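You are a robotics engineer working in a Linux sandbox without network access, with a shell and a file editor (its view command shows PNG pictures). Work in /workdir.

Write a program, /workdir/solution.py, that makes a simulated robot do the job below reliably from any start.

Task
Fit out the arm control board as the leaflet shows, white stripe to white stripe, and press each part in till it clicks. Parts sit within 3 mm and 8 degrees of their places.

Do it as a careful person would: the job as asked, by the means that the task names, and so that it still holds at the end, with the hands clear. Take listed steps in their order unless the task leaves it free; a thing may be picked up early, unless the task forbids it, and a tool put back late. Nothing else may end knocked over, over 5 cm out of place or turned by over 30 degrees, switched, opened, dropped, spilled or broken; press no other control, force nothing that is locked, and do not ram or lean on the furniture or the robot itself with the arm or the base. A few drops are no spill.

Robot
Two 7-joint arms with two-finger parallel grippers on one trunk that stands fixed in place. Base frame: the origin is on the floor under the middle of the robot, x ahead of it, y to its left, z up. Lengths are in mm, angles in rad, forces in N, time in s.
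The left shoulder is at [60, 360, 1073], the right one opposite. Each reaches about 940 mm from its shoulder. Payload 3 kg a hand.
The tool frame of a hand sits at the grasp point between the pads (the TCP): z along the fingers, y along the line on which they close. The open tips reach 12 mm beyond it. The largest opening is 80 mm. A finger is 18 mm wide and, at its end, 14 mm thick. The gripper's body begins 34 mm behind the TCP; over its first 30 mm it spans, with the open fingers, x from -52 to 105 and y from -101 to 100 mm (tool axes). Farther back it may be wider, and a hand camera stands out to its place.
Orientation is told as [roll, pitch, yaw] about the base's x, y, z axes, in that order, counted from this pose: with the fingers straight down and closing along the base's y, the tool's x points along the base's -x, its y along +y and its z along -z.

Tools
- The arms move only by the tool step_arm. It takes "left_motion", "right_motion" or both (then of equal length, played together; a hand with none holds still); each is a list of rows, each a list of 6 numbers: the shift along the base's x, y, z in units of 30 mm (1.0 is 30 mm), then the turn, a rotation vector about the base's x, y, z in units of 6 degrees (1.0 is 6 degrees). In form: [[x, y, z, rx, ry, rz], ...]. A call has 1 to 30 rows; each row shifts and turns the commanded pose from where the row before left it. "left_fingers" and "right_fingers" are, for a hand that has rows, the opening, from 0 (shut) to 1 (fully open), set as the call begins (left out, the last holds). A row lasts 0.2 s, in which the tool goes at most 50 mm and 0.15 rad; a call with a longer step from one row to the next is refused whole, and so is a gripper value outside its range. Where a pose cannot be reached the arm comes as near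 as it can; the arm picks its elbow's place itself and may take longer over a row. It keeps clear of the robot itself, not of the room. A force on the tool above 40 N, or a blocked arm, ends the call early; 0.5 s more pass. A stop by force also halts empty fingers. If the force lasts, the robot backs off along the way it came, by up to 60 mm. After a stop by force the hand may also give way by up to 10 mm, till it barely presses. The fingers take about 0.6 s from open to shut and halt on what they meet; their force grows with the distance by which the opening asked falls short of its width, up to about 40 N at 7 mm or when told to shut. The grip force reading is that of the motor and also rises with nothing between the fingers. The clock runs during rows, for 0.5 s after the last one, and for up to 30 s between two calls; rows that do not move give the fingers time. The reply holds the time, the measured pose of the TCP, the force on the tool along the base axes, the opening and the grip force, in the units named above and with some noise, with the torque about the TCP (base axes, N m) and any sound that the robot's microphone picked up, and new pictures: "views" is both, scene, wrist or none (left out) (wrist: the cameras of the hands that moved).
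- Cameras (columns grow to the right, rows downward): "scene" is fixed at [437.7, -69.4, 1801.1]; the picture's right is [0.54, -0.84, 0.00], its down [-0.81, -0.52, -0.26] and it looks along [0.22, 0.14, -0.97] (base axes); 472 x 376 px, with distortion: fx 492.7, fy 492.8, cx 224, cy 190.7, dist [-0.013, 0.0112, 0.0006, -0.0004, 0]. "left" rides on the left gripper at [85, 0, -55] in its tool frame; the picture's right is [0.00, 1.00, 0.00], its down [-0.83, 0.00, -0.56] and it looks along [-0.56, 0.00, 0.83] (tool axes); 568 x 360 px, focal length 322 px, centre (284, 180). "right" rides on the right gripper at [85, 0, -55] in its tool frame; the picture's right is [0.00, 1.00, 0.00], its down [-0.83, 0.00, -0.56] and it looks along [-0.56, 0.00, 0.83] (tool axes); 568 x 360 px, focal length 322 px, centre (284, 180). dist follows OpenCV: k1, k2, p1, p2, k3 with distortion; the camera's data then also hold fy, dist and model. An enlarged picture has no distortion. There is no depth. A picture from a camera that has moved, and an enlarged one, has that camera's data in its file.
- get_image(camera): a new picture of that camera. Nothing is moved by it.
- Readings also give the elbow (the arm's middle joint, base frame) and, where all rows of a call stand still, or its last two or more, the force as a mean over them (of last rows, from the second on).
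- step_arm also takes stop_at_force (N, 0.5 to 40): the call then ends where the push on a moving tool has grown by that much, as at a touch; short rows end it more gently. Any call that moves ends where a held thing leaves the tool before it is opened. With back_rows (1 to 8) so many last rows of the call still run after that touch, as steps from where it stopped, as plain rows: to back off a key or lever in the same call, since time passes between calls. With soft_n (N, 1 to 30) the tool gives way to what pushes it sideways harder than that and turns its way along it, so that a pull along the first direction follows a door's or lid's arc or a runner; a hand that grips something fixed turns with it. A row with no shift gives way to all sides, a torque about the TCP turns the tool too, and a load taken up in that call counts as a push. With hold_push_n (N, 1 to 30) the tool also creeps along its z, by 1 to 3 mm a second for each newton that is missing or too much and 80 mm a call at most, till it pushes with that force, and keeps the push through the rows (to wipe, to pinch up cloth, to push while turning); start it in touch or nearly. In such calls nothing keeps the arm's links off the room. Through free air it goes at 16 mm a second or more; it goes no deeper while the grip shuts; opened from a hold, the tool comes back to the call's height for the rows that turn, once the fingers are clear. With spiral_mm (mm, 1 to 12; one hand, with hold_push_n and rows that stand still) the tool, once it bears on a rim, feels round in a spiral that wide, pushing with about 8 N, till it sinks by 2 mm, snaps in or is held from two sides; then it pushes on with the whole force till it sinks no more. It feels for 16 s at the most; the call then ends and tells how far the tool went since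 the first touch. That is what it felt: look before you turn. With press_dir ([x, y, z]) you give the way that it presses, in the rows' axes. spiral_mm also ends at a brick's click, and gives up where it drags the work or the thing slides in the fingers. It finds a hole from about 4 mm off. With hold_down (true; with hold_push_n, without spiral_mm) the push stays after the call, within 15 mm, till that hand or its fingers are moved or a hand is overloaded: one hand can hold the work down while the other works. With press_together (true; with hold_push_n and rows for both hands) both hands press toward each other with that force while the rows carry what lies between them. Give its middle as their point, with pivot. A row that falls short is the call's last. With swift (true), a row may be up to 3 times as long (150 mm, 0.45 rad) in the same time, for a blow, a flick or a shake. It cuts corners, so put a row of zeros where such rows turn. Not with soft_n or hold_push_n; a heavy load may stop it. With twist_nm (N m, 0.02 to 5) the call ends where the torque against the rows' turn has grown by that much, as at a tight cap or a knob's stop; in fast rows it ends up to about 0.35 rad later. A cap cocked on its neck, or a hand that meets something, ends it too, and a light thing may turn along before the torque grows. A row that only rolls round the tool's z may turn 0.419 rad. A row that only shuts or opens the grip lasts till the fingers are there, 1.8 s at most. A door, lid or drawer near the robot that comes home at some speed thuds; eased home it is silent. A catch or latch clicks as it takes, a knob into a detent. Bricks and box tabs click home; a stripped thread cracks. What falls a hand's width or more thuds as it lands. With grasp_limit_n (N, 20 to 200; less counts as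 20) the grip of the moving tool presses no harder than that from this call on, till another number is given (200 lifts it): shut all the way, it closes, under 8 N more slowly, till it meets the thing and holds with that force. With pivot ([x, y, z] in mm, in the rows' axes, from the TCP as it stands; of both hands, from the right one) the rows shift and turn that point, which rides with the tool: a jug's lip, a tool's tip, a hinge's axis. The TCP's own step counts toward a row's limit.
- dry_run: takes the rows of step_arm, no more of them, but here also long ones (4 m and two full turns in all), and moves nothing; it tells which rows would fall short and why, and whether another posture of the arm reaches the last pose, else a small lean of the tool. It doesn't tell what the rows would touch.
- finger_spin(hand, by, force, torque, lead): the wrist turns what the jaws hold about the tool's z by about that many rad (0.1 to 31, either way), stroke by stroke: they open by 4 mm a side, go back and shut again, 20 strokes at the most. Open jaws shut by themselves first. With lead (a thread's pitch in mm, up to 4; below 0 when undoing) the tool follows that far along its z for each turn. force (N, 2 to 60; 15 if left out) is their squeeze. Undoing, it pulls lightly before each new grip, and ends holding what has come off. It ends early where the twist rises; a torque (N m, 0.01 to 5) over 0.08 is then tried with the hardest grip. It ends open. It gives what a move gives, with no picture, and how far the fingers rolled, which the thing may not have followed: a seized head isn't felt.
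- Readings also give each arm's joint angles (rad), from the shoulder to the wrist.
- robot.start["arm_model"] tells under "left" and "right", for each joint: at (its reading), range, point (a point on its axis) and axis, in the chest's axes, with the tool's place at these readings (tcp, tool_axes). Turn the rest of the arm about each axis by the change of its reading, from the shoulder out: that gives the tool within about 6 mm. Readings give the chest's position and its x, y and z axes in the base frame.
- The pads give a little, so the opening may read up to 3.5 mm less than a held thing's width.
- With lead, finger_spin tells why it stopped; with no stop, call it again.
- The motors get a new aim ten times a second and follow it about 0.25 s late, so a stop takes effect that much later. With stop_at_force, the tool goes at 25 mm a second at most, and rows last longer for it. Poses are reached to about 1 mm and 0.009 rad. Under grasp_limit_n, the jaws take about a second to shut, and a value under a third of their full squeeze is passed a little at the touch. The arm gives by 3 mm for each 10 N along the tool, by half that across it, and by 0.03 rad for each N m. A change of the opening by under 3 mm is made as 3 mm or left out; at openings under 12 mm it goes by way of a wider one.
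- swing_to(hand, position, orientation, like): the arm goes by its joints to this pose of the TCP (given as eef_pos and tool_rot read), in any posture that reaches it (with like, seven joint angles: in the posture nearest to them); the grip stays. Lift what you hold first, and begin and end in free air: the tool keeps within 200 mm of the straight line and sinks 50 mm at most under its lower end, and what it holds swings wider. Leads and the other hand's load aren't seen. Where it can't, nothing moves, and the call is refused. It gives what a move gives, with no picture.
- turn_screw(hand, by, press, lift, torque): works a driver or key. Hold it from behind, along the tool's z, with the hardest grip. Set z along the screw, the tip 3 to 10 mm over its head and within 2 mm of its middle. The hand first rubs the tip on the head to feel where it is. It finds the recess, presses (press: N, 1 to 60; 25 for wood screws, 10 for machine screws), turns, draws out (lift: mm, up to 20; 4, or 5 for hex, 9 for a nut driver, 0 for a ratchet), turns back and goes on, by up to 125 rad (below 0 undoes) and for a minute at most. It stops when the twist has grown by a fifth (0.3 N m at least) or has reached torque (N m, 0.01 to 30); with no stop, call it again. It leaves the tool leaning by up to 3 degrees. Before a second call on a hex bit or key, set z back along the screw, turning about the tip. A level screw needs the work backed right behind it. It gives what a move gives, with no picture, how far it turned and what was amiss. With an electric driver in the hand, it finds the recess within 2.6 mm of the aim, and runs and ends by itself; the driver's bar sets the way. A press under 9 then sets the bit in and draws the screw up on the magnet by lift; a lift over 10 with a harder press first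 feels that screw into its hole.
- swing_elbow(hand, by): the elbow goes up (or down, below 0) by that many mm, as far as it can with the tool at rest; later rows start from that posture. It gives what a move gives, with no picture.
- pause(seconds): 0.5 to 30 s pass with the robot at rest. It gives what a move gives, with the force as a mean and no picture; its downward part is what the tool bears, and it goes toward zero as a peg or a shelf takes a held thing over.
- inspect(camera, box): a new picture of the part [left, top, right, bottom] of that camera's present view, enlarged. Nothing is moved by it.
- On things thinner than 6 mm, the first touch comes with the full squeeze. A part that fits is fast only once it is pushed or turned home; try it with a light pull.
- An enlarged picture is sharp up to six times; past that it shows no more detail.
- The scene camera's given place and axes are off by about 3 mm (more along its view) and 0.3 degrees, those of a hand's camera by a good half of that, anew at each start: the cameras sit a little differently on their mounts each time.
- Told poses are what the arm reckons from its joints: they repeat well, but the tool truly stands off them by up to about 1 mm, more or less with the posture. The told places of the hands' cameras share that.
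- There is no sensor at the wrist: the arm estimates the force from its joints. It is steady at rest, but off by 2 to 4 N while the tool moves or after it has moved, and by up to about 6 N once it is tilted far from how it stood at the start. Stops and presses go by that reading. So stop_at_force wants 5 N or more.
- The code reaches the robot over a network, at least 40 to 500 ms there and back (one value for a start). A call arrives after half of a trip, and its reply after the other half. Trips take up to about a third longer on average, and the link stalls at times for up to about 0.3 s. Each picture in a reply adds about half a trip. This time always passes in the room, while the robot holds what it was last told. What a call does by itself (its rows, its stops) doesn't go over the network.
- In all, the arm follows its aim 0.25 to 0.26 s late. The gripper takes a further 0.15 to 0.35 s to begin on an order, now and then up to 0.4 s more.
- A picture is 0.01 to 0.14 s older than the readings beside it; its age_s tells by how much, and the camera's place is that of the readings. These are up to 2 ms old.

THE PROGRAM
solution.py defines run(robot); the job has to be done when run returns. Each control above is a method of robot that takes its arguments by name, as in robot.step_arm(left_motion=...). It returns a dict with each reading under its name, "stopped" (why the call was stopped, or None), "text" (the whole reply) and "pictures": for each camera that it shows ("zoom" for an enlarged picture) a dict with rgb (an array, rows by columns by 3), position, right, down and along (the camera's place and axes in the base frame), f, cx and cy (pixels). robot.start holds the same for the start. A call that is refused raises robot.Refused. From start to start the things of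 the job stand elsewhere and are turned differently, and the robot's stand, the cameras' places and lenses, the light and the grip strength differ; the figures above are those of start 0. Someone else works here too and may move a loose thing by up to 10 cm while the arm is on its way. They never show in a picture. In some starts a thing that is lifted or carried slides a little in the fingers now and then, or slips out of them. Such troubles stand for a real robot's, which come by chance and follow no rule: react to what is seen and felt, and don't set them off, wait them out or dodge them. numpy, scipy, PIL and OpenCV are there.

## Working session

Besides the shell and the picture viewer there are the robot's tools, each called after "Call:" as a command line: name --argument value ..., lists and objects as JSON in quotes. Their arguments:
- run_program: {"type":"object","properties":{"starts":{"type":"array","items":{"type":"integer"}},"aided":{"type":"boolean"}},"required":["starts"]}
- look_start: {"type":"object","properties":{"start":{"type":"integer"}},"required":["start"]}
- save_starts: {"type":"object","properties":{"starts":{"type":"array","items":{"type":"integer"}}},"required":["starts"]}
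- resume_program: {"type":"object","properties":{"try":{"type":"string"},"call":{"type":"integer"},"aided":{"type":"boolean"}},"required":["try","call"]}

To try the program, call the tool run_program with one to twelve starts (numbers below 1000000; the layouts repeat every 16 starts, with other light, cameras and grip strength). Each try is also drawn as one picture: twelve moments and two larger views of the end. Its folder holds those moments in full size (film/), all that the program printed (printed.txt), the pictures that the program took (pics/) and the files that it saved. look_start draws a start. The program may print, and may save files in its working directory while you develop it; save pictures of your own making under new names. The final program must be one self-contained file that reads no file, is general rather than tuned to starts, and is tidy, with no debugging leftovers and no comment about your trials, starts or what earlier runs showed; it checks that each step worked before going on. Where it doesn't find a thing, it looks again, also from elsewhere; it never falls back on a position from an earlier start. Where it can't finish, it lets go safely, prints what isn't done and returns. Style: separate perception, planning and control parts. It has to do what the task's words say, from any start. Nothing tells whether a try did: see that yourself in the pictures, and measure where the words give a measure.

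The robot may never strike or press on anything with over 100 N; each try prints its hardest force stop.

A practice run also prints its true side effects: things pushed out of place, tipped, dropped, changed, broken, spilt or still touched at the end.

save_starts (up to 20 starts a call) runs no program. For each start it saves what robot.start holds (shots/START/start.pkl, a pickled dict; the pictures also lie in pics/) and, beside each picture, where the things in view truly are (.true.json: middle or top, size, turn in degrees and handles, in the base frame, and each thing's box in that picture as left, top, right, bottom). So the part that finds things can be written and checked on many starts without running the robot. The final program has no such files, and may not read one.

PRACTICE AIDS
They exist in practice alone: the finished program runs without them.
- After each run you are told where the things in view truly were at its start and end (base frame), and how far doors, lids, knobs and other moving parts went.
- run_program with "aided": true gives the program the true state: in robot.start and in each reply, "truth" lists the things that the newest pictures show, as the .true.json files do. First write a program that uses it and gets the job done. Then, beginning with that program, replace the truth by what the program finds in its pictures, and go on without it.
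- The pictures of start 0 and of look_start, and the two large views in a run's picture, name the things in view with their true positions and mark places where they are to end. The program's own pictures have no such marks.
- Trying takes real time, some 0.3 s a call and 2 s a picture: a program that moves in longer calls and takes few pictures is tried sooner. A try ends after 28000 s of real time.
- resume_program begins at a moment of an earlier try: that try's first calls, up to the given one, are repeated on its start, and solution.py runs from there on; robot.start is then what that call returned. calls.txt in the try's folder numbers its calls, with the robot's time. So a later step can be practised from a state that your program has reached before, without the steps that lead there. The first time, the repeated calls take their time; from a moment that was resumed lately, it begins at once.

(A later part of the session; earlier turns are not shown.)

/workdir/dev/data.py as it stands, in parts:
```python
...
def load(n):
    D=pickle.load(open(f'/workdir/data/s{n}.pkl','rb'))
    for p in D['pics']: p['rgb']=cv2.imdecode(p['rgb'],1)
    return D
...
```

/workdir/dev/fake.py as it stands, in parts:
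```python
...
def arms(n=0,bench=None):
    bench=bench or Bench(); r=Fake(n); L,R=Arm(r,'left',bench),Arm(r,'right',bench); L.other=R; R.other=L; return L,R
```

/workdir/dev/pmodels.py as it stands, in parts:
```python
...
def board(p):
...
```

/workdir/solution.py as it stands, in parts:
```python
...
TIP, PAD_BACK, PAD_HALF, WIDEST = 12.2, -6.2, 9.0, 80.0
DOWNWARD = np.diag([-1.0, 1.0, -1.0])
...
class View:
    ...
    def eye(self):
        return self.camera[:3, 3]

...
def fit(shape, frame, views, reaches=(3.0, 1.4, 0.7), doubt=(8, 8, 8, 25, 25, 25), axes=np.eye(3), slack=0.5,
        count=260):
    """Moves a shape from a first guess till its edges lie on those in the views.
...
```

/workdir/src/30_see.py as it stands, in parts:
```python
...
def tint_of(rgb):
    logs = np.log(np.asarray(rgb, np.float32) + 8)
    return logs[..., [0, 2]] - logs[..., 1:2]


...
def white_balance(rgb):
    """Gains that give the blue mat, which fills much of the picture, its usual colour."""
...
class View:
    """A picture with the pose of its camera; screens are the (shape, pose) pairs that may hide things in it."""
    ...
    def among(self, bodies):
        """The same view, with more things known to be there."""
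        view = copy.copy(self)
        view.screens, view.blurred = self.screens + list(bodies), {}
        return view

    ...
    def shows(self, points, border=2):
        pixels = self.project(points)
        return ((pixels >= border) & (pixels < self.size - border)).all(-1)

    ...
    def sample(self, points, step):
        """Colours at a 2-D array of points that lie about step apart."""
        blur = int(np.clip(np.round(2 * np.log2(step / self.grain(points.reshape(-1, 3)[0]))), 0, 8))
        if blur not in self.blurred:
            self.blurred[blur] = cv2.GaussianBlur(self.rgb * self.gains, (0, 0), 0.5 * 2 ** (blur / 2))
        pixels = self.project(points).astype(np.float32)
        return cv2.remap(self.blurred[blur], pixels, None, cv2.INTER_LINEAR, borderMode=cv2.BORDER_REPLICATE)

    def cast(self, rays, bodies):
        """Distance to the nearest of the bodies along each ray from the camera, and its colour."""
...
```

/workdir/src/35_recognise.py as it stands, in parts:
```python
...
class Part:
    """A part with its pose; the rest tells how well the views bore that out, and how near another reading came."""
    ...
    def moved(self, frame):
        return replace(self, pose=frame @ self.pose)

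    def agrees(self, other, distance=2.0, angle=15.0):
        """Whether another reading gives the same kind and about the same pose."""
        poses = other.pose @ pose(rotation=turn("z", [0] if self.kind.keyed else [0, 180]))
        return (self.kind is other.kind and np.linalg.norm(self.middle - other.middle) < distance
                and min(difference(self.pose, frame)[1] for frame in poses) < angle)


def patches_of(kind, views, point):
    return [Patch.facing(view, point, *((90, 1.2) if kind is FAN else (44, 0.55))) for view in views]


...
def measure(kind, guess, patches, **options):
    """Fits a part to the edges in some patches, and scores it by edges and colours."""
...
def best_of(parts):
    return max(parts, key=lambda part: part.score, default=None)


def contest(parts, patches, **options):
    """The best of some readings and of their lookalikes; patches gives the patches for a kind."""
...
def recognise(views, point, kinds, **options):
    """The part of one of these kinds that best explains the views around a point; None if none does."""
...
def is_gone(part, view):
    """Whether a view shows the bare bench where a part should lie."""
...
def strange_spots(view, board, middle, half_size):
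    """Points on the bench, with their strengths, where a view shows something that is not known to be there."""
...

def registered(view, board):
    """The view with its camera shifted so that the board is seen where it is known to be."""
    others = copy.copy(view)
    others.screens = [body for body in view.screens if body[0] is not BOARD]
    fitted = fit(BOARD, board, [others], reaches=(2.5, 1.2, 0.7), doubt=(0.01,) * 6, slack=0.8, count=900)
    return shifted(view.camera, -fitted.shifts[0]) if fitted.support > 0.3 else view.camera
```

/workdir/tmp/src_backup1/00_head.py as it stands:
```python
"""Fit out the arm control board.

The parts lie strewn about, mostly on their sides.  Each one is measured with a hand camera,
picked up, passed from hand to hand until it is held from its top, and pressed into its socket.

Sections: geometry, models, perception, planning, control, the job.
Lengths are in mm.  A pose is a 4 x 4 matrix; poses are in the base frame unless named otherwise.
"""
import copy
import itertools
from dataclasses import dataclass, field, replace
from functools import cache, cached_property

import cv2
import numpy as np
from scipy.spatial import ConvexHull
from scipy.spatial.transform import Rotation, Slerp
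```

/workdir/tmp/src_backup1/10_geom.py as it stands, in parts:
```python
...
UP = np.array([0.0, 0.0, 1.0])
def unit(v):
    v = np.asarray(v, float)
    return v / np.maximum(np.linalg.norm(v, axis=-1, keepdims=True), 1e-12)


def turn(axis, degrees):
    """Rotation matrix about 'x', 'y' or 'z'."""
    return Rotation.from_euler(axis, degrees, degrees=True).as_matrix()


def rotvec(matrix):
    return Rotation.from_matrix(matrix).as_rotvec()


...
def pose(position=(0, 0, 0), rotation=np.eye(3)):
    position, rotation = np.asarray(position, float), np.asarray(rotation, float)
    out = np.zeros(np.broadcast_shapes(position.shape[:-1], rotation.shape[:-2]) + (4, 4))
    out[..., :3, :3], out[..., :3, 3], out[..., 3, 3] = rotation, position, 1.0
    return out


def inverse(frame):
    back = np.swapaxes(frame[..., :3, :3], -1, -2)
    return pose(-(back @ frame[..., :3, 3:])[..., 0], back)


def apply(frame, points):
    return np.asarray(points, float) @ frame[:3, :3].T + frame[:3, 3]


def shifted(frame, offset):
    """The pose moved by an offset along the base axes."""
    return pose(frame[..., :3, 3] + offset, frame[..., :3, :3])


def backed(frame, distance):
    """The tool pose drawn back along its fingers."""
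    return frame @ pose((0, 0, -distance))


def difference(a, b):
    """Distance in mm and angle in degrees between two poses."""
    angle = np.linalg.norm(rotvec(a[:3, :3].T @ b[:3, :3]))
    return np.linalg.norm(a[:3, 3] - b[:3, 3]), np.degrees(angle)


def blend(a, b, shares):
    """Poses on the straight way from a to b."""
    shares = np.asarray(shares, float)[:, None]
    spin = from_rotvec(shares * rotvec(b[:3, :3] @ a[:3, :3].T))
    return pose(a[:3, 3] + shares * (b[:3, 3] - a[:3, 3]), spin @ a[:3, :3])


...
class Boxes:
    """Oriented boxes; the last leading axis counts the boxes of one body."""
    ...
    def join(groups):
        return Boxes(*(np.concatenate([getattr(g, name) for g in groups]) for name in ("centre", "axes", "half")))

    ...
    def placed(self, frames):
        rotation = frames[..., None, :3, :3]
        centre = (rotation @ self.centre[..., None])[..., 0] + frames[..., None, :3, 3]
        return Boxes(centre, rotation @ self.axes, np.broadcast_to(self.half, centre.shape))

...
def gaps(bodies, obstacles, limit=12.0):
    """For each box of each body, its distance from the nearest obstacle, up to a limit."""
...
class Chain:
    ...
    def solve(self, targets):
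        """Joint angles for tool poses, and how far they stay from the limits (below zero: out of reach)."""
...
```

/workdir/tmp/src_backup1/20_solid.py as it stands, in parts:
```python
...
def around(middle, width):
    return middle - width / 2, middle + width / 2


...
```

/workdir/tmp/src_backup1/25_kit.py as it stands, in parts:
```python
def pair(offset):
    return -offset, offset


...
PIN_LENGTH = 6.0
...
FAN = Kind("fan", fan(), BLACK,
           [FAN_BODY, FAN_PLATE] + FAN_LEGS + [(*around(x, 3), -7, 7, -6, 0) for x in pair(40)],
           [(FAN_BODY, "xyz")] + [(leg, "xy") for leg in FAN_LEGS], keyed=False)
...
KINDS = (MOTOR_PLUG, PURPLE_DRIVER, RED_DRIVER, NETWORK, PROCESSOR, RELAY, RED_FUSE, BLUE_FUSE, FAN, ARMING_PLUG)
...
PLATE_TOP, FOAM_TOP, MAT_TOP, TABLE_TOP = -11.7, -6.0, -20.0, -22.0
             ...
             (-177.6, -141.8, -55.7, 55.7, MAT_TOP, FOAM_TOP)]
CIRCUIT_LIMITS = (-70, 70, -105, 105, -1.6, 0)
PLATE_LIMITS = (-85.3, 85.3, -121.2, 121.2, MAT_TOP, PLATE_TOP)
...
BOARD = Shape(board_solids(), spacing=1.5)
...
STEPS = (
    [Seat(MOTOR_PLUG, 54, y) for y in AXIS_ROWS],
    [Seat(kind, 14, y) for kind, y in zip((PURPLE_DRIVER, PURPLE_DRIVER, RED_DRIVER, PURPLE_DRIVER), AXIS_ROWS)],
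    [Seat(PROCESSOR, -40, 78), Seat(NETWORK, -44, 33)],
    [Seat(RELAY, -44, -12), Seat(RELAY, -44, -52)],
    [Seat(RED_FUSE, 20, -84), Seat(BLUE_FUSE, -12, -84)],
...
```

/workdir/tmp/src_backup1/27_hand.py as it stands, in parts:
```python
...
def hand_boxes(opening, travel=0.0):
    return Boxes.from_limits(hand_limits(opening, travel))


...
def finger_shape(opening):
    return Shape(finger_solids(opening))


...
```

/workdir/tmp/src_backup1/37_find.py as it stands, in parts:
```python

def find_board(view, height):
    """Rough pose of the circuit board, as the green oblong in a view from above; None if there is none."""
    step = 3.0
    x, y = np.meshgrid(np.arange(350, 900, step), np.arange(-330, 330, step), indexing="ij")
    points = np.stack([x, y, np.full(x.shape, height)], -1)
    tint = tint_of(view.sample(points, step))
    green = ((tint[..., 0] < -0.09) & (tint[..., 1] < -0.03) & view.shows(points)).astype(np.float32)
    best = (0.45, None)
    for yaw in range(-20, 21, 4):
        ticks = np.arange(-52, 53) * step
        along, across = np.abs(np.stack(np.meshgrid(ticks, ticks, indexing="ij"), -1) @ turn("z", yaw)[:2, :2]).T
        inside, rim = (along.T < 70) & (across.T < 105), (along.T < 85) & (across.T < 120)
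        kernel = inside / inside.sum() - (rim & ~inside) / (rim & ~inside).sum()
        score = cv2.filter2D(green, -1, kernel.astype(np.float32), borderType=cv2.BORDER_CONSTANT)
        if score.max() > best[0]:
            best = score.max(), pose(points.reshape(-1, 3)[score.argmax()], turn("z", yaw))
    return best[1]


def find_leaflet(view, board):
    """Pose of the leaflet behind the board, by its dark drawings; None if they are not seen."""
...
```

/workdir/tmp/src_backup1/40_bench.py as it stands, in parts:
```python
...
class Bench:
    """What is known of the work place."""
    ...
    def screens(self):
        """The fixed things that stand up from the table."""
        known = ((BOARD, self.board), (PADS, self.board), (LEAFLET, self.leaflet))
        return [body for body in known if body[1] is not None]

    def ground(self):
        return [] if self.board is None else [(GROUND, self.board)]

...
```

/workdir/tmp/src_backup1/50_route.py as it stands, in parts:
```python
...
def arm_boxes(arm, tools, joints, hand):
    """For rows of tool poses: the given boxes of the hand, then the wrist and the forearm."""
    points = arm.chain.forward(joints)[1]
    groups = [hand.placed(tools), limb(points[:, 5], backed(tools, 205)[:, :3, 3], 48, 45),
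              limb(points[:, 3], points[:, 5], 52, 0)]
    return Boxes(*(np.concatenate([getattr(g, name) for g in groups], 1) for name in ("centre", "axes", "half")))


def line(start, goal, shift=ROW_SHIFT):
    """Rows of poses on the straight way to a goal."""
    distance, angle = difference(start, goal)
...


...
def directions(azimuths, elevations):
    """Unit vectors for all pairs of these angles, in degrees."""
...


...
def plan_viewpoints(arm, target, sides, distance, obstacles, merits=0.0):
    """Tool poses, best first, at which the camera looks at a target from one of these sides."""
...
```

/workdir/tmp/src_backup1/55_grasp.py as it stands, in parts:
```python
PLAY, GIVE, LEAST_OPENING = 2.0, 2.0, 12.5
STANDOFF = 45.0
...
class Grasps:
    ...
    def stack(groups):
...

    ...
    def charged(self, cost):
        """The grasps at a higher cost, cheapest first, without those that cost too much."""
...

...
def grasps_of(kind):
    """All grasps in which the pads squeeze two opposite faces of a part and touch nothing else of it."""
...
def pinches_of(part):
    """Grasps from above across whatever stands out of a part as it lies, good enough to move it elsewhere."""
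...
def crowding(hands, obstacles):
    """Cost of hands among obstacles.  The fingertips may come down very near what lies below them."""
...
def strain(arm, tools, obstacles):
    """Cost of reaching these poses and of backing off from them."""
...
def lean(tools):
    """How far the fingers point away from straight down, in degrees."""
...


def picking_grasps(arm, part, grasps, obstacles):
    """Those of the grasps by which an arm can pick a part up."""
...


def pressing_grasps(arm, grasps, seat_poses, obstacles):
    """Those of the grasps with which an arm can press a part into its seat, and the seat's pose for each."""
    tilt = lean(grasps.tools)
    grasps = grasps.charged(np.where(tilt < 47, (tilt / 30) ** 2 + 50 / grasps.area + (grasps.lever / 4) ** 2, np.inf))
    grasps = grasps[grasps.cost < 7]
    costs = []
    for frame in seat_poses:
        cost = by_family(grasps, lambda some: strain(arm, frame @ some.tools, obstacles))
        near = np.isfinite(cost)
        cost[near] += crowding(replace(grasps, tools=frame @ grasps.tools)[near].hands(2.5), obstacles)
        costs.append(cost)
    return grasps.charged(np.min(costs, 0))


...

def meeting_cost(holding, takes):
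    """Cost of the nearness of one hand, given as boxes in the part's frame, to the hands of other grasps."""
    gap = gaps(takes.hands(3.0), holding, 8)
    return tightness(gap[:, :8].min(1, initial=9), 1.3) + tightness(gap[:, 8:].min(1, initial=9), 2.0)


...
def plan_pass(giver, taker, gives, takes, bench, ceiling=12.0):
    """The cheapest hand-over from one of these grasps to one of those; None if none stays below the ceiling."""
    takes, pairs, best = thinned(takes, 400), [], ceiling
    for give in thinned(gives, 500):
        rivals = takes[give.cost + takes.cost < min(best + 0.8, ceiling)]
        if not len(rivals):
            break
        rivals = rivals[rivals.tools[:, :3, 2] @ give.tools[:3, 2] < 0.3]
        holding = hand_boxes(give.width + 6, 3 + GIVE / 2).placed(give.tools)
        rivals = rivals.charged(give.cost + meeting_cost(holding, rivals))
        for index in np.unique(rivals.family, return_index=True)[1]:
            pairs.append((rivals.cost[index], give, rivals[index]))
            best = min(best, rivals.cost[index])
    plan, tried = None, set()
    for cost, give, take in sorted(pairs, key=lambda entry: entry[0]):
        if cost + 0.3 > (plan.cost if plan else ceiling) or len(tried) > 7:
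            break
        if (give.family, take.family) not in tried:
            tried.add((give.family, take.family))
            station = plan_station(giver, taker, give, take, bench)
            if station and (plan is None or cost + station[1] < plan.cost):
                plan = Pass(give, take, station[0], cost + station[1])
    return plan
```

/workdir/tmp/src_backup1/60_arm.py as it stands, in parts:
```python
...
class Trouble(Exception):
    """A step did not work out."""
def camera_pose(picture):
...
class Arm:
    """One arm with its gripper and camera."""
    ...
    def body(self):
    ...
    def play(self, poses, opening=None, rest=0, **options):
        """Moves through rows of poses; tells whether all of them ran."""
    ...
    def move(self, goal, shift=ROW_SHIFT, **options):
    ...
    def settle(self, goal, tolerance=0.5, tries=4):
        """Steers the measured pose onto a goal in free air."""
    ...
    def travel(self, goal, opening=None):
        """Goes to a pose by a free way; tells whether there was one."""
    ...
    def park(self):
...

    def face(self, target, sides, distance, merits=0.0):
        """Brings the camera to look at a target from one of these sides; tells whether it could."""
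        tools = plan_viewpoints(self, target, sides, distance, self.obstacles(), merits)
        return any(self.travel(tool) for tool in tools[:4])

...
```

```bash
cd /workdir; python - <<'EOF'
def sub(path, old, new, count=1):
    s=open(path).read(); assert old in s, (path, old); open(path,'w').write(s.replace(old,new,count))
sub('src/55_grasp.py','''    """Those of the grasps with which an arm can press a part into its seat, and the seat's pose for each."""''',
'''    """Those of the grasps with which an arm can press a part into one of these poses."""''')
sub('src/37_find.py','''def find_board(view, height):
    """Rough pose of the circuit board, as the green oblong in a view from above; None if there is none."""
    step = 3.0
    x, y = np.meshgrid(np.arange(350, 900, step), np.arange(-330, 330, step), indexing="ij")
    points = np.stack([x, y, np.full(x.shape, height)], -1)
    tint = tint_of(view.sample(points, step))
    green = ((tint[..., 0] < -0.09) & (tint[..., 1] < -0.03) & view.shows(points)).astype(np.float32)
    best = (0.45, None)
    for yaw in range(-20, 21, 4):
        ticks = np.arange(-52, 53) * step
        along, across = np.abs(np.stack(np.meshgrid(ticks, ticks, indexing="ij"), -1) @ turn("z", yaw)[:2, :2]).T
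        inside, rim = (along.T < 70) & (across.T < 105), (along.T < 85) & (across.T < 120)
        kernel = inside / inside.sum() - (rim & ~inside) / (rim & ~inside).sum()
''','''def find_board(view):
    """Rough pose of the circuit board, as the green oblong in a view from above; None if there is none."""
    step = 3.0
    x, y = np.meshgrid(np.arange(350, 900, step), np.arange(-330, 330, step), indexing="ij")
    ticks = np.arange(-52, 53) * step
    best = (0.45, None)
    for height, yaw in itertools.product(range(700, 821, 20), range(-20, 21, 4)):
        points = np.stack([x, y, np.full(x.shape, height)], -1)
        tint = tint_of(view.sample(points, step))
        green = ((tint[..., 0] < -0.09) & (tint[..., 1] < -0.03) & view.shows(points)).astype(np.float32)
        along, across = np.abs(np.stack(np.meshgrid(ticks, ticks, indexing="ij"), -1) @ turn("z", yaw)[:2, :2]).T
        inside, rim = (along.T < 70) & (across.T < 105), (along.T < 85) & (across.T < 120)
        kernel = inside / inside.sum() - (rim & ~inside) / (rim & ~inside).sum()
''')
EOF
cat > src/57_plan.py <<'EOF'


RESERVE = 1.2


def openness(points, sides, bodies):
    """For each side, the share of the points that the bodies do not hide from there."""
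    origins, rays = np.repeat(points, len(sides), 0), np.tile(sides, (len(points), 1))
    hidden = np.zeros(len(rays), bool)
    for shape, frame in bodies:
        hidden |= shape.cast(apply(inverse(frame), origins), rays @ frame[:3, :3])[0] < 250
    return 1 - hidden.reshape(len(points), -1).mean(0)


def novelty(target, sides, eyes):
    """For each side, the sine of its angle with the nearest line of sight that was used already."""
    return np.linalg.norm(np.cross(sides[:, None], unit(np.array(eyes) - target)), axis=2).min(1)


def remoteness(tools, tool):
    """How far each of some poses lies from one pose; four degrees count as a millimetre."""
    cosine = ((tools[:, :3, :3] * tool[:3, :3]).sum((1, 2)) - 1) / 2
    return np.linalg.norm(tools[:, :3, 3] - tool[:3, 3], axis=1) + np.degrees(np.arccos(cosine.clip(-1, 1))) / 4


def shunning(grasps, failures):
    """The grasps, at a higher cost where they are like those that failed."""
    return grasps.charged(sum((1.5 * (remoteness(grasps.tools, tool) < 7) for tool in failures), 0.0))


def grasp_of(arm):
    """The grasp in which an arm holds its part, as one row."""
    tool, grasps = inverse(arm.held.pose), grasps_of(arm.held.kind)
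    off = remoteness(grasps.tools, tool) + (np.abs(grasps.width - arm.opening - GIVE) - 2).clip(0)
    grasp = replace(grasps[[off.argmin()]], tools=tool[None])
    return grasp if off.min() < 6 else replace(grasp, width=np.array([arm.opening + GIVE]), lever=np.array([99.0]))


def plan_presses(arm, seat, bench, failures):
    """The grasps with which an arm can fill a seat."""
    poses = shifted(seat.poses(bench.board), -RESERVE * UP)
    return pressing_grasps(arm, shunning(grasps_of(seat.kind), failures), poses, bench.obstacles())


def plan_press(arm, seat, bench, failures):
    """The pose in which an arm can press the part that it holds into a seat; None if its grasp does not allow it."""
    grasp, best = shunning(grasp_of(arm), failures), (9.0, None)
    for frame in seat.poses(bench.board):
        usable = pressing_grasps(arm, grasp, [shifted(frame, 0.3 * UP)], bench.obstacles())
        if len(usable) and usable.cost[0] < best[0]:
            best = usable.cost[0], frame
    return best[1]


@dataclass
class Fetch:
    """A part to pick up, and how; aside tells that it is only to be laid elsewhere."""
    arm: "Arm"
    part: Part
    grasp: Grasps
    cost: float
    aside: bool = False


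def is_pinned(part, bench):
    """Whether another loose part lies over this one."""
    raised = part.kind.boxes.placed(shifted(part.pose, np.arange(0, 40, 4)[:, None] * UP))
    clear = [gaps(raised, other.boxes, 1).min(1) for other in bench.loose if other is not part]
    return any(gap.min() < min(gap[0], 0) - 2 for gap in clear)


def plan_fetch(seat, parts, arms, bench, failures, ceiling):
    """The best way to pick up one of these parts so that it gets to the seat with one hand-over at most."""
    presses = {arm: plan_presses(arm, seat, bench, failures) for arm in arms}
    grasps = shunning(grasps_of(seat.kind), failures)
    options = [(arm, part, picking_grasps(arm, part, grasps, bench.obstacles([part])))
               for part in parts if not is_pinned(part, bench) for arm in arms]
    options = sorted((option for option in options if len(option[2])), key=lambda option: option[2].cost[0])
    plan = None
    for arm, part, picks in options:
        _, ours, theirs = np.intersect1d(picks.number, presses[arm].number, return_indices=True)
        direct = picks[ours].charged(presses[arm].cost[theirs])
        if len(direct) and direct.cost[0] < ceiling:
            plan, ceiling = Fetch(arm, part, direct[0], direct.cost[0]), direct.cost[0]
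    for arm, part, picks in options:
        if ceiling > 3.5 and len(presses[arm.other]):
            passing = plan_pass(arm, arm.other, picks, presses[arm.other], bench, ceiling - 0.5)
            if passing and passing.cost + 0.5 < ceiling:
                plan, ceiling = Fetch(arm, part, passing.give, passing.cost + 0.5), passing.cost + 0.5
    return plan


def plan_removal(parts, arms, bench, failures, ceiling):
    """The best way to pick up the first of these parts that can be picked up at all, to lay it elsewhere."""
    for part in parts:
        if is_pinned(part, bench):
            continue
        obstacles, plans = bench.obstacles([part]), []
        for grasps, arm in itertools.product((grasps_of(part.kind), pinches_of(part)), arms):
            picks = picking_grasps(arm, part, shunning(grasps, failures), obstacles)
            if len(picks) and picks.cost[0] < ceiling:
                plans.append(Fetch(arm, part, picks[0], picks.cost[0], aside=True))
        if plans:
            return min(plans, key=lambda plan: plan.cost)
    return None


def parts_near(parts, bench, reach):
    """The other loose parts that come within reach of these, nearest first."""
    boxes = Boxes.join([part.boxes for part in parts])
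    apart = {other: gaps(other.boxes, boxes, reach).min() for other in bench.loose if other not in parts}
    return sorted((other for other in apart if apart[other] < reach), key=apart.get)


def plan_next_pick(seat, arms, bench, failures):
    """What to pick up next for a seat: its part, or else something that is in the way; None if nothing can be."""
    seated = Part(seat.kind, seat.poses(bench.board)[0])
    on_board = [part for part in parts_near([seated], bench, 25) if part.middle[2] > bench.board[2, 3]]
    if on_board:
        return (plan_removal(on_board, arms, bench, failures, 30)
                or plan_removal(parts_near(on_board, bench, 60), arms, bench, failures, 30))
    parts = [part for part in bench.loose if part.kind is seat.kind]
    for ceiling in (7, 14):
        plan = (plan_fetch(seat, parts, arms, bench, failures, ceiling)
                or plan_removal([part for part in parts if not bench.lies_free(part)], arms, bench, failures, ceiling)
                or plan_removal(parts_near(parts, bench, 4 * ceiling), arms, bench, failures, ceiling))
        if plan:
            return plan
    return plan_removal(parts + parts_near([seated], bench, 100), arms, bench, failures, 30)


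def plan_lift(arm, obstacles):
    """Two poses by which an arm lifts what it has just grasped, with the least rubbing on the things around."""
    tool, obstacles = arm.aim, obstacles.near(arm.aim[:3, 3], 250)
    sideways = directions(range(0, 360, 45), (0,))
    ways = []
    for nudge, way in itertools.product([0 * UP, *(4 * sideways), *(9 * sideways)], (UP, -tool[:3, 2])):
        first = shifted(tool, nudge + 1.5 * UP)
        probes = shifted(first, np.array([0, 3, 6, 10, 15, 21, 28, 36])[:, None] * way)
        rubbing = (-gaps(arm.boxes.placed(probes), obstacles, 1).min(1) - 1).clip(0).max()
        ways.append((rubbing + 0.15 * np.linalg.norm(nudge), first, shifted(first, STANDOFF * way)))
    return min(ways, key=lambda way: way[0])[1:]


def plan_put_down(arm, bench):
    """Tool poses, best first, at which the held part lies about flat on a free spot that both arms reach."""
    shape, held = arm.held.body
    spots = apply(bench.board, [(x, y, FOAM_TOP) for x in range(-115, 70, 20) for y in pair(PAD_MIDDLE)])
    reach = np.max([np.linalg.norm((spots - each.chain.points[0])[:, :2], axis=1) for each in (arm, arm.other)], 0)
    room = np.min([np.linalg.norm(spots - part.middle, axis=1) - part.kind.shape.radius for part in bench.loose]
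                  + [np.full(len(spots), 200)], 0) - shape.radius
    costs = (reach - 600).clip(0) / 80 + (60 - room).clip(0) / 8
    spots, costs = spots[np.argsort(costs)[:6]], np.sort(costs)[:6]
    leans = np.array(list(itertools.product(range(-45, 46, 5), repeat=2)))
    rotations = Rotation.from_euler("XY", leans, degrees=True).as_matrix() @ DOWNWARD
    middle = apply(held, shape.middle)
    lowest = np.vstack([apply(held, shape.corners), finger_shape(round(arm.opening + 10)).corners]) - middle
    heights = -(lowest @ rotations[:, 2].T).min(0)
    tumble = heights / 2.5 + (lean(rotations) / 40) ** 2
    tools, total = [], []
    for index, yaw in itertools.product(np.argsort(tumble)[[0, 3, 10]], range(0, 360, 30)):
        rotation = turn("z", yaw) @ rotations[index]
        tools.append(pose(spots + (heights[index] + 0.5) * UP - rotation @ middle, rotation))
        total.append(costs + tumble[index])
    tools, obstacles = np.concatenate(tools), bench.obstacles()
    total = (np.concatenate(total) + strain(arm, tools, obstacles) + 0.002 * remoteness(tools, arm.tool)
             + crowding(hand_boxes(arm.opening + 10).placed(shifted(tools, 1.5 * UP)), obstacles))
    return tools[np.argsort(total)[:np.isfinite(total).sum()]]
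EOF
python - <<'EOF'
def sub(path, old, new, count=1):
    s=open(path).read(); assert old in s, (path, old); open(path,'w').write(s.replace(old,new,count))
import os; os.chdir('/workdir')
sub('src/25_kit.py','CIRCUIT_LIMITS =','PAD_MIDDLE = 203.0\nCIRCUIT_LIMITS =')
open('src/40_bench.py','a').write('''
    def lies_free(self, part):
        """Whether a part lies along the middle of a foam pad, with no other near it."""
        place = apply(inverse(self.board), part.middle)
        alone = all(gaps(part.boxes, other.boxes, 30).min() > 25 for other in self.loose if other is not part)
        return alone and abs(abs(place[1]) - PAD_MIDDLE) < 20 and -140 < place[0] < 80

    def missing(self, held=()):
        """The kinds of which fewer parts are known than the board takes."""
        known = [part.kind for part in self.parts() + list(held)]
        needed = [seat.kind for step in STEPS for seat in step]
        return [kind for kind in KINDS if known.count(kind) < needed.count(kind)]

    def unfinished(self):
        """The kinds of which not all parts are fitted."""
        return replace(self, loose=[]).missing()
''')
s=open('src/60_arm.py').read()
a=s.index('    def face(self')
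s=s[:a]+'''    def face(self, target, sides, distance, merits=0.0, avoid=()):
        """Brings the camera to look at a target from one of these sides; tells whether it could."""
        tools = plan_viewpoints(self, target, sides, distance, Boxes.join([self.obstacles(), *avoid]), merits)
        return any(self.travel(tool) for tool in tools[:4])

    def open(self, opening):
        opening = min(max(opening, LEAST_OPENING), WIDEST)
        if abs(opening - self.opening) > 0.7:
            self.play(self.aim[None], opening, rest=1)

    def shut(self):
        self.play(self.aim[None], 0, rest=1)

    def approach(self, goal, force=8.0):
        """Goes straight to a goal, slowly at the end, till a touch; gives the distance that was left."""
        goal_aim = pose(goal[:3, 3] + self.aim[:3, 3] - self.tool[:3, 3], goal[:3, :3] @ self.tool[:3, :3].T @ self.aim[:3, :3])
        distance = difference(self.aim, goal_aim)[0]
        near = blend(self.aim, goal_aim, [max(1 - 8 / max(distance, 1), 0)])[0]
        self.play(np.concatenate([line(self.aim, near, 4.5), line(near, goal_aim, 2.0)]), rest=1, stop_at_force=force)
        return difference(self.tool, goal)[0]

    def picture(self, target=None, span=None):
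        """A view, enlarged so that its height takes in the span around a target."""
        if target is None:
            picture = self.robot.get_image(camera=self.side)["pictures"][self.side]
        else:
            local = apply(inverse(self.tool @ self.mount), target)
            size = np.array(self.lens["rgb"].shape[1::-1])
            half = size / 2 * np.clip(span * self.lens["f"] / local[2] / size[1], 1 / 6, 1)
            centre = np.array([self.lens["cx"], self.lens["cy"]]) + self.lens["f"] * local[:2] / local[2]
            centre = np.clip(centre, half, size - half)
            box = [int(round(edge)) for edge in (*(centre - half), *(centre + half))]
            picture = self.robot.inspect(camera=self.side, box=box)["pictures"]["zoom"]
        camera = camera_pose(picture) @ inverse(self.told_mount) @ self.mount
        return View(picture, camera, self.gains, [self.body, self.other.body] + self.bench.screens(), self.bench.ground())

    def calibrate(self):
        """Finds how the camera truly sits on the hand, from the open fingers; tells whether it could."""
        views = [self.picture(apply(self.tool, (0, y, 0)), 36) for y in pair(45)]
        for view in views:
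            view.camera, view.screens = inverse(self.tool) @ view.camera, []
        fitted = fit(finger_shape(80), np.eye(4), views, (7, 3, 1.2, 0.6), (2, 2, 3, 0.15, 0.15, 0.15), slack=0.02)
        say('calibrate', self.side, fitted.pose[:3, 3], fitted.support)  #DBG
        if fitted.support > 0.45:
            self.mount = inverse(fitted.pose) @ self.mount
        return fitted.support > 0.45
'''
open('src/60_arm.py','w').write(s)
EOF
cat > src/65_scout.py <<'EOF'


ABOVE = np.vstack([UP, directions(range(0, 360, 45), (80,))])
SLANTED = directions(range(0, 360, 30), (48, 60))


def span_of(kind):
    return 140 if kind is FAN else 95


class Scout:
    """Looks at the bench with the hand cameras and keeps the record of it true."""

    def __init__(self, arms, bench):
        self.arms, self.bench = arms, bench

    def prepare(self):
        """Tunes both cameras, and finds the board and the leaflet that stands behind it."""
        views = []
        for arm in self.arms[::-1]:
            arm.other.park()
            self.tune(arm)
            for azimuth in (180, 70 * arm.sign):
                if arm.face(self.bench.board[:3, 3], directions(azimuth + np.array([0, -25, 25]), (60, 70)), 230):
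                    views.append(arm.picture())
                    views[-1].screens = [arm.body, arm.other.body]
            fitted = fit(BOARD, self.bench.board, views, (10, 4, 1.5), (10, 10, 10, 0.02, 0.02, 3), slack=0.7)
            say('board', fitted.pose[:3, 3], np.degrees(rotvec(fitted.pose[:3, :3])), fitted.support, fitted.shifts.ravel())  #DBG
            if fitted.support < 0.3:
                raise Trouble("the board could not be measured")
            self.bench.board = fitted.pose
        for distance, aside in ((380, 0), (430, 60), (340, -60)):
            arm = self.aim(apply(self.bench.board, (265, aside, 111)), directions((180, 165, 195), (30, 40)), distance)
            self.bench.leaflet = arm and find_leaflet(arm.picture(), self.bench.board)
            if self.bench.leaflet is not None:
                break

    def tune(self, arm):
        """Gets a camera's colours and place right, and the board's rough pose if it is not known yet."""
        calibrated = False
        for x, y in ((600, 0), (620, 120), (620, -120), (520, 0), (720, 0)):
            target = np.array([x, y, 750.0]) if self.bench.board is None else self.bench.board[:3, 3] + (x - 640, y, 0)
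            if not arm.face(target, ABOVE, 400):
                continue
            view = arm.picture()
            gains = white_balance(view.rgb)
            if gains is None:
                continue
            arm.gains = view.gains = gains
            calibrated = calibrated or arm.calibrate()
            if self.bench.board is None:
                self.bench.board = find_board(view)
                say('rough board', self.bench.board is not None and self.bench.board[:3, 3])  #DBG
            if calibrated and self.bench.board is not None:
                return
        if self.bench.board is None:
            raise Trouble("the board was not found")

    def aim(self, target, sides, distance, merits=0.0):
        """The arm whose camera now looks at a target; None if neither can."""
        for arm in sorted(self.arms, key=lambda arm: np.linalg.norm((arm.tool[:3, 3] - target)[:2])):
            if not arm.held and len(plan_viewpoints(arm, target, sides, distance, self.bench.obstacles())):
                arm.other.park()
                if arm.face(target, sides, distance, merits):
                    return arm
        return None

    def inspect(self, point, span=95):
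        """Looks at a point from above and from the sides till it is plain what lies there, and records that."""
        views, part = [], None
        for sides in (ABOVE, SLANTED, SLANTED, SLANTED, SLANTED):
            around_it = point + 9 * directions(range(0, 360, 45), (0,))
            merits = 4 * openness(around_it, sides, self.bench.screens() + self.bench.bodies())
            merits += 4 * novelty(point, sides, [view.eye for view in views]) if views else sides[:, 2] // 1
            arm = self.aim(point, sides, 210, merits)
            if arm is None:
                continue
            views.append(arm.picture(point, span).among(self.bench.bodies()))
            if len(views) < 2:
                continue
            part = recognise(views, point, self.bench.unfinished())
            show('inspect', part, views, point)  #DBG
            if part and span < span_of(part.kind) and part.likeness > 0.45:
                return self.inspect(part.middle, span_of(part.kind))
            if part is None or part.certain or len(views) == 4 or part.score < 60 * len(views):
                break
            point = part.middle
        if part is None or not part.plausible:
            return None
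        self.bench.loose = [other for other in self.bench.loose if np.linalg.norm(other.middle - part.middle) > 7] + [part]
        return part

    def comb(self, middle, half_size, sides=ABOVE):
        """Looks over an area, given on the board's axes: forgets the parts that left it and records new ones."""
        bench = self.bench
        arm = self.aim(apply(bench.board, (*middle, MAT_TOP)), sides, 390, sides[:, 2] // 1)
        if arm is None:
            return
        counts = np.ceil(np.divide(half_size, (75, 105)))
        tiles = {}
        for cell in itertools.product(*(np.arange(1 - count, count, 2) / count for count in counts)):
            centre = tuple(middle + np.multiply(cell, half_size))
            tiles[centre] = arm.picture(apply(bench.board, (*centre, MAT_TOP)), 180)
        for part, view in itertools.product(bench.loose, tiles.values()):
            if part in bench.loose and is_gone(part, view.among(bench.bodies([part]))):
                say('gone', part.kind.name, part.middle)  #DBG
                bench.loose.remove(part)
        tried = []
        for centre, view in tiles.items():
            while True:
                spots = strange_spots(view.among(bench.bodies()), bench.board, centre, np.divide(half_size, counts) + 22)
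                least = 0.15 if bench.missing() else 0.3
                spots = [spot for spot in spots if spot[0] > least and all(np.linalg.norm(spot[1] - old) > 12 for old in tried)]
                if not spots:
                    break
                tried.append(max(spots, key=lambda spot: spot[0])[1])
                say('spot', max(spot[0] for spot in spots), tried[-1])  #DBG
                self.inspect(tried[-1])

    def survey(self, kinds=KINDS, near=None, rounds=3):
        """Searches, first near a point if one is given, till all the parts of these kinds are known."""
        areas = [((-45, 180 * side), (215, 195), sides) for sides in
                 [ABOVE, directions((165, 180, 195), (62,)), directions((60, 90, 270, 300), (65,))][:rounds]
                 for side in (1, -1)]
        if near is not None:
            areas.insert(0, (apply(inverse(self.bench.board), near)[:2], (140, 140), ABOVE))
        for area in areas:
            if not set(kinds) & set(self.bench.missing()):
                return
            self.comb(*area)
EOF
cat > src/70_handle.py <<'EOF'


class Handler:
    """Picks parts up, passes them on, lays them down and presses them home, and checks each move."""

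    def __init__(self, arms, bench, scout):
        self.arms, self.bench, self.scout = arms, bench, scout

    def pick(self, plan):
        arm, part, grasp, bench = plan.arm, plan.part, plan.grasp, self.bench
        arm.other.park()
        arm.open(grasp.width + 2 * PLAY)
        if not arm.travel(backed(part.pose @ grasp.tools, STANDOFF)):
            raise Trouble("there was no way to the part")
        part = self.confirm(arm, part, part.pose @ grasp.tools)
        if part is None:
            return
        tools = shifted(part.pose @ grasp.tools, np.arange(0, 2.1, 0.5)[:, None] * UP)
        hands = replace(grasp, tools=tools).hands()
        costs = crowding(hands, bench.obstacles([part])) + 0.5 * np.arange(len(tools))
        goal = tools[costs.argmin()]
        arm.move(backed(goal, 32), 12)
        arm.settle(backed(goal, 32))
        left = arm.approach(goal)
        say('approach left', left, arm.force, costs)  #DBG
        bench.loose.remove(part)
        if left < 3:
            arm.shut()
        say('closed', arm.opening, 'width', grasp.width, arm.force)  #DBG
        if left >= 3 or not max(0.6 * grasp.width - 4, 1) < arm.opening < grasp.width + 2.5:
            arm.open(grasp.width + 2 * PLAY + 1)
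            arm.move(backed(arm.aim, STANDOFF), 10)
            self.scout.inspect(part.middle, span_of(part.kind))
            raise Trouble("the fingers did not close on the part")
        arm.held = part.moved(inverse(arm.tool))
        first, second = plan_lift(arm, bench.obstacles())
        arm.play(np.concatenate([line(arm.aim, first, 3), line(first, second, 5)]), stop_at_force=15)
        self.examine(arm, [arm])

    def confirm(self, arm, part, goal):
        """Looks at a part before it is grasped; gives it as this arm sees it, or None if things have changed."""
        bench = self.bench
        view = arm.picture(part.middle, span_of(part.kind)).among(bench.bodies([part]))
        seen = measure(part.kind, part.pose, patches_of(part.kind, [view], part.middle), doubt=(1, 1, 1, 3, 3, 3))
        show('confirm', seen, [view], part.middle, part)  #DBG
        bench.loose.remove(part)
        if not (seen.support > 0.3 and seen.likeness > 0.4 and seen.agrees(part, 3.0, 10)):
            if is_gone(part, view) or self.scout.inspect(part.middle, span_of(part.kind)) is None:
                self.scout.survey([part.kind], part.middle)
            return None
        slack = [0.1] + [0.9] * len(part.views)
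        part = replace(part, pose=fit(part.kind.shape, seen.pose, (view, *part.views), (2, 1, 0.7), slack=slack).pose)
        bench.loose.append(part)
        return part

    def examine(self, holder, lookers, on_board=False):
        """Measures where a held part is, true for the first of the arms that look at it; gives it in the base frame."""
        if holder.opening < 0.8:
            self.lose(holder)
        kind, expected = holder.held.kind, holder.held.moved(holder.tool)
        span = 125 if kind is FAN else 70
        views = [arm.picture(expected.middle, span).among(self.bench.bodies()) for arm in lookers]
        slack = [0.1] + [1.0] * len(views[1:])
        if on_board:
            slack = 0.2
            for view in views:
                say('register', (registered(view, self.bench.board) - view.camera)[:3, 3])  #DBG
                view.camera = registered(view, self.bench.board)
        patches = patches_of(kind, views, expected.middle)
        options = dict(doubt=(4, 1.5, 4, 5, 15, 5), axes=holder.tool[:3, :3], slack=slack)
        part = measure(kind, expected.pose, patches, reaches=(4, 2, 1, 0.6), **options)
        rival = contest([part], lambda _: patches, **options)
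        if not rival.plausible or rival.support < 0.5:
            rival = best_of([rival, recognise(views, expected.middle, [kind], slack=slack) or rival])
        if rival.agrees(part, 4.0) or rival.score > part.score + 0.06 * abs(part.score):
            part = rival
        show('examine', part, views, expected.middle, expected)  #DBG
        if part.plausible:
            holder.held = part.moved(inverse(holder.tool))
        return part if part.plausible else None

    def lose(self, arm):
        place, kind, arm.held = arm.tool[:3, 3], arm.held.kind, None
        arm.move(backed(arm.aim, STANDOFF), 12, stop_at_force=10)
        arm.open(WIDEST)
        self.scout.survey([kind], place)
        raise Trouble(f"the {kind.name} slipped from the fingers")

    def hand_over(self, giver, plan, takes):
        """Passes the held part to the other hand, with the planned grasp or one near it."""
        taker = giver.other
        taker.park()
        if not giver.travel(plan.station @ inverse(giver.held.pose)):
            raise Trouble("there was no way to the hand-over")
        taker.open(plan.take.width + 6)
        if not taker.travel(backed(plan.station @ plan.take.tools, STANDOFF)):
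            raise Trouble("there was no way to the hand-over")
        part = self.examine(giver, [taker, giver])
        if part is None:
            raise Trouble("the part was not seen in the hand")
        give = grasp_of(giver)[0]
        takes = takes[(remoteness(takes.tools, inverse(part.pose) @ backed(taker.tool, -STANDOFF)) < 14)
                      & (takes.width == plan.take.width)]
        takes = takes.charged(meeting_cost(holding_boxes(give), takes))
        say('takes', len(takes), takes.cost[:1], takes.area[:1], 'planned', plan.take.cost, plan.take.area)  #DBG
        if not len(takes) or takes.cost[0] > plan.cost + 2:
            return
        goal = part.pose @ takes.tools[0]
        taker.move(backed(goal, 32), 12)
        taker.settle(backed(goal, 32))
        left = taker.approach(goal)
        if left < 3:
            taker.shut()
        say('take left', left, 'closed', taker.opening, 'width', takes.width[0], taker.force, giver.force)  #DBG
        if left >= 3 or not max(takes.width[0] - 4.5, 1) < taker.opening < takes.width[0] + 1.5:
            taker.open(takes.width[0] + 7)
            taker.move(backed(taker.aim, STANDOFF), 10)
            raise Trouble("the other hand did not close on the part")
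        taker.held, giver.held = part.moved(inverse(taker.tool)), None
        giver.open(give.width + 5)
        giver.move(backed(giver.aim, STANDOFF), 5, stop_at_force=12)
        self.examine(taker, [taker, giver])

    def put_down(self, arm):
        """Lays the held part on a free spot, and looks how it came to lie."""
        arm.other.park()
        for goal in plan_put_down(arm, self.bench)[:5]:
            if arm.travel(shifted(goal, 30 * UP)):
                break
        else:
            raise Trouble("there was no place to lay the part")
        if arm.opening < 0.8:
            self.lose(arm)
        arm.approach(shifted(goal, -UP), 6)
        part, arm.held = arm.held.moved(arm.tool), None
        arm.open(arm.opening + GIVE + 8)
        arm.move(backed(arm.aim, STANDOFF), 8)
        if self.scout.inspect(part.middle, span_of(part.kind)) is None:
            self.scout.survey([part.kind], part.middle)

    def insert(self, arm, seat, home):
        """Brings the held part over its socket and presses it in; tells whether it is home."""
        helper, kind = arm.other, seat.kind
        helper.park()
        if not arm.travel(shifted(home, 36 * UP) @ inverse(arm.held.pose)):
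            raise Trouble("there was no way to the socket")
        lookers = [arm, helper] if self.watch(helper, arm, home) else [arm]
        for height in (PIN_LENGTH + 3,) * 3:
            before = arm.held
            part = self.examine(arm, lookers, on_board=True)
            if part is None:
                raise Trouble("the part was not seen in the hand")
            if not before.agrees(arm.held, 2.5, 6):
                arm.move(shifted(arm.aim, UP * max(home[2, 3] + 36 - part.pose[2, 3], 0)), 8)
                return False
            hover = shifted(home, height * UP) @ inverse(arm.held.pose)
            distance, angle = difference(arm.tool, hover)
            say('hover off', (arm.tool - hover)[:3, 3], angle)  #DBG
            if distance > 8:
                above = shifted(hover, UP * (arm.tool - hover)[2, 3])
                arm.move(above, 8)
                if arm.approach(hover) > 3:
                    arm.move(above, 8)
                    raise Trouble("something is in the way of the part")
            arm.settle(hover, 0.35)
            if distance < 1.5 and angle < 2:
                break
        return self.press(arm, seat, home)

    def watch(self, helper, arm, home):
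        """Brings the other camera to where it sees the held part and its socket across the line of the own one."""
        part = Part(arm.held.kind, shifted(home, (PIN_LENGTH + 3) * UP))
        tool = part.pose @ inverse(arm.held.pose)
        sides = directions(range(0, 360, 20), (25, 38, 50))
        bodies = [(arm.body[0], tool)] + self.bench.screens() + self.bench.bodies()
        merits = (4 * openness(apply(part.pose, part.kind.shape.edge_points[:60]), sides, bodies)
                  + 3 * novelty(part.middle, sides, [(tool @ arm.mount)[:3, 3]]))
        lowered = shifted(tool, -15 * UP)[None]
        avoid = [arm_boxes(arm, lowered, arm.chain.solve(lowered)[0], arm.boxes)[0]]
        good = merits > merits.max() - 1.6
        return helper.face(part.middle, sides[good], 200, merits[good], avoid)

    def press(self, arm, seat, home):
        raise NotImplementedError
EOF
cat > src/80_job.py <<'EOF'


# ======================================================================================
# The job
# ======================================================================================

class Job:
    """Fills the seats one by one; each move is chosen from what the hands hold and what lies where."""

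    MOVES = 24

    def __init__(self, robot):
        self.bench = Bench()
        self.arms = [Arm(robot, side, self.bench) for side in ("left", "right")]
        self.arms[0].other, self.arms[1].other = self.arms[::-1]
        self.scout = Scout(self.arms, self.bench)
        self.handler = Handler(self.arms, self.bench, self.scout)
        self.open_seats = [seat for step in STEPS for seat in step]
        self.failures, self.trying, self.aside = [], None, False

    def work(self):
        self.scout.prepare()
        self.scout.survey(rounds=2)
        checkpoint(self)  #DBG
        for step in STEPS:
            for seat in step + step:
                if seat in self.open_seats and self.fill(seat):
                    self.open_seats.remove(seat)
                    checkpoint(self)  #DBG
            if any(seat in self.open_seats for seat in step):
                return

    def fill(self, seat):
        """Tells whether the seat could be filled."""
        self.failures = []
        for _ in range(self.MOVES):
            self.trying = None
            try:
                if self.advance(seat):
                    return True
            except Trouble as trouble:
                print(f"{seat}: {trouble}")
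                if self.trying is not None:
                    self.failures.append(self.trying)
        return False

    def advance(self, seat):
        """Makes the next move toward filling a seat; tells whether it is filled."""
        holder = next((arm for arm in self.arms if arm.held), None)
        if holder is None:
            self.fetch(seat)
            return False
        if holder.held.kind is seat.kind and not self.aside:
            home = plan_press(holder, seat, self.bench, self.failures)
            if home is not None:
                self.trying = inverse(holder.held.pose)
                say('INSERT', holder.side, str(seat))  #DBG
                return self.handler.insert(holder, seat, home)
            takes = plan_presses(holder.other, seat, self.bench, self.failures)
            plan = plan_pass(holder, holder.other, grasp_of(holder), takes, self.bench)
            if plan:
                self.trying = plan.take.tools
                say('PASS', holder.side, plan.cost, plan.station[:3, 3])  #DBG
                self.handler.hand_over(holder, plan, takes)
                return False
        say('PUT DOWN', holder.side)  #DBG
        self.handler.put_down(holder)
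        return False

    def fetch(self, seat):
        if not any(part.kind is seat.kind for part in self.bench.loose):
            self.scout.survey([seat.kind])
        if not any(part.kind is seat.kind for part in self.bench.loose):
            raise Trouble("no such part was found")
        plan = plan_next_pick(seat, self.arms, self.bench, self.failures)
        if plan is None:
            raise Trouble("no such part can be grasped")
        self.trying, self.aside = plan.grasp.tools, plan.aside
        say('PICK', plan.arm.side, plan.part.kind.name, plan.part.middle, 'cost', plan.cost, 'aside' * plan.aside, 'area', plan.grasp.area, 'lean', lean(plan.part.pose @ plan.grasp.tools))  #DBG
        self.handler.pick(plan)

    def finish(self):
        """Lays down what is still held, takes the hands away and tells what is not done."""
        for arm in self.arms:
            if arm.held:
                with suppress(Trouble):
                    self.handler.put_down(arm)
        for arm in self.arms:
            with suppress(Trouble):
                arm.park()
        for seat in self.open_seats:
            print(f"Not done: {seat}")


def run(robot):
    job = Job(robot)
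    try:
        job.work()
    except (Trouble, robot.Refused) as trouble:
        print(f"Stopped: {trouble}")
    job.finish()
EOF
python - <<'EOF'
def sub(path, old, new, count=1):
    s=open(path).read(); assert old in s, (path, old); open(path,'w').write(s.replace(old,new,count))
import os; os.chdir('/workdir')
sub('src/00_head.py','from dataclasses','from contextlib import suppress\nfrom dataclasses')
sub('src/55_grasp.py','''def meeting_cost(''','''def holding_boxes(grasp):
    """The boxes, in the part's frame, that a hand fills while it holds a part and lets go of it."""
    return hand_boxes(grasp.width + 6, 3 + GIVE / 2).placed(grasp.tools)


def meeting_cost(''')
sub('src/55_grasp.py','''        holding = hand_boxes(give.width + 6, 3 + GIVE / 2).placed(give.tools)
        rivals = rivals.charged(give.cost + meeting_cost(holding, rivals))''','''        rivals = rivals.charged(give.cost + meeting_cost(holding_boxes(give), rivals))''')
EOF
```

```text
(no output)
```

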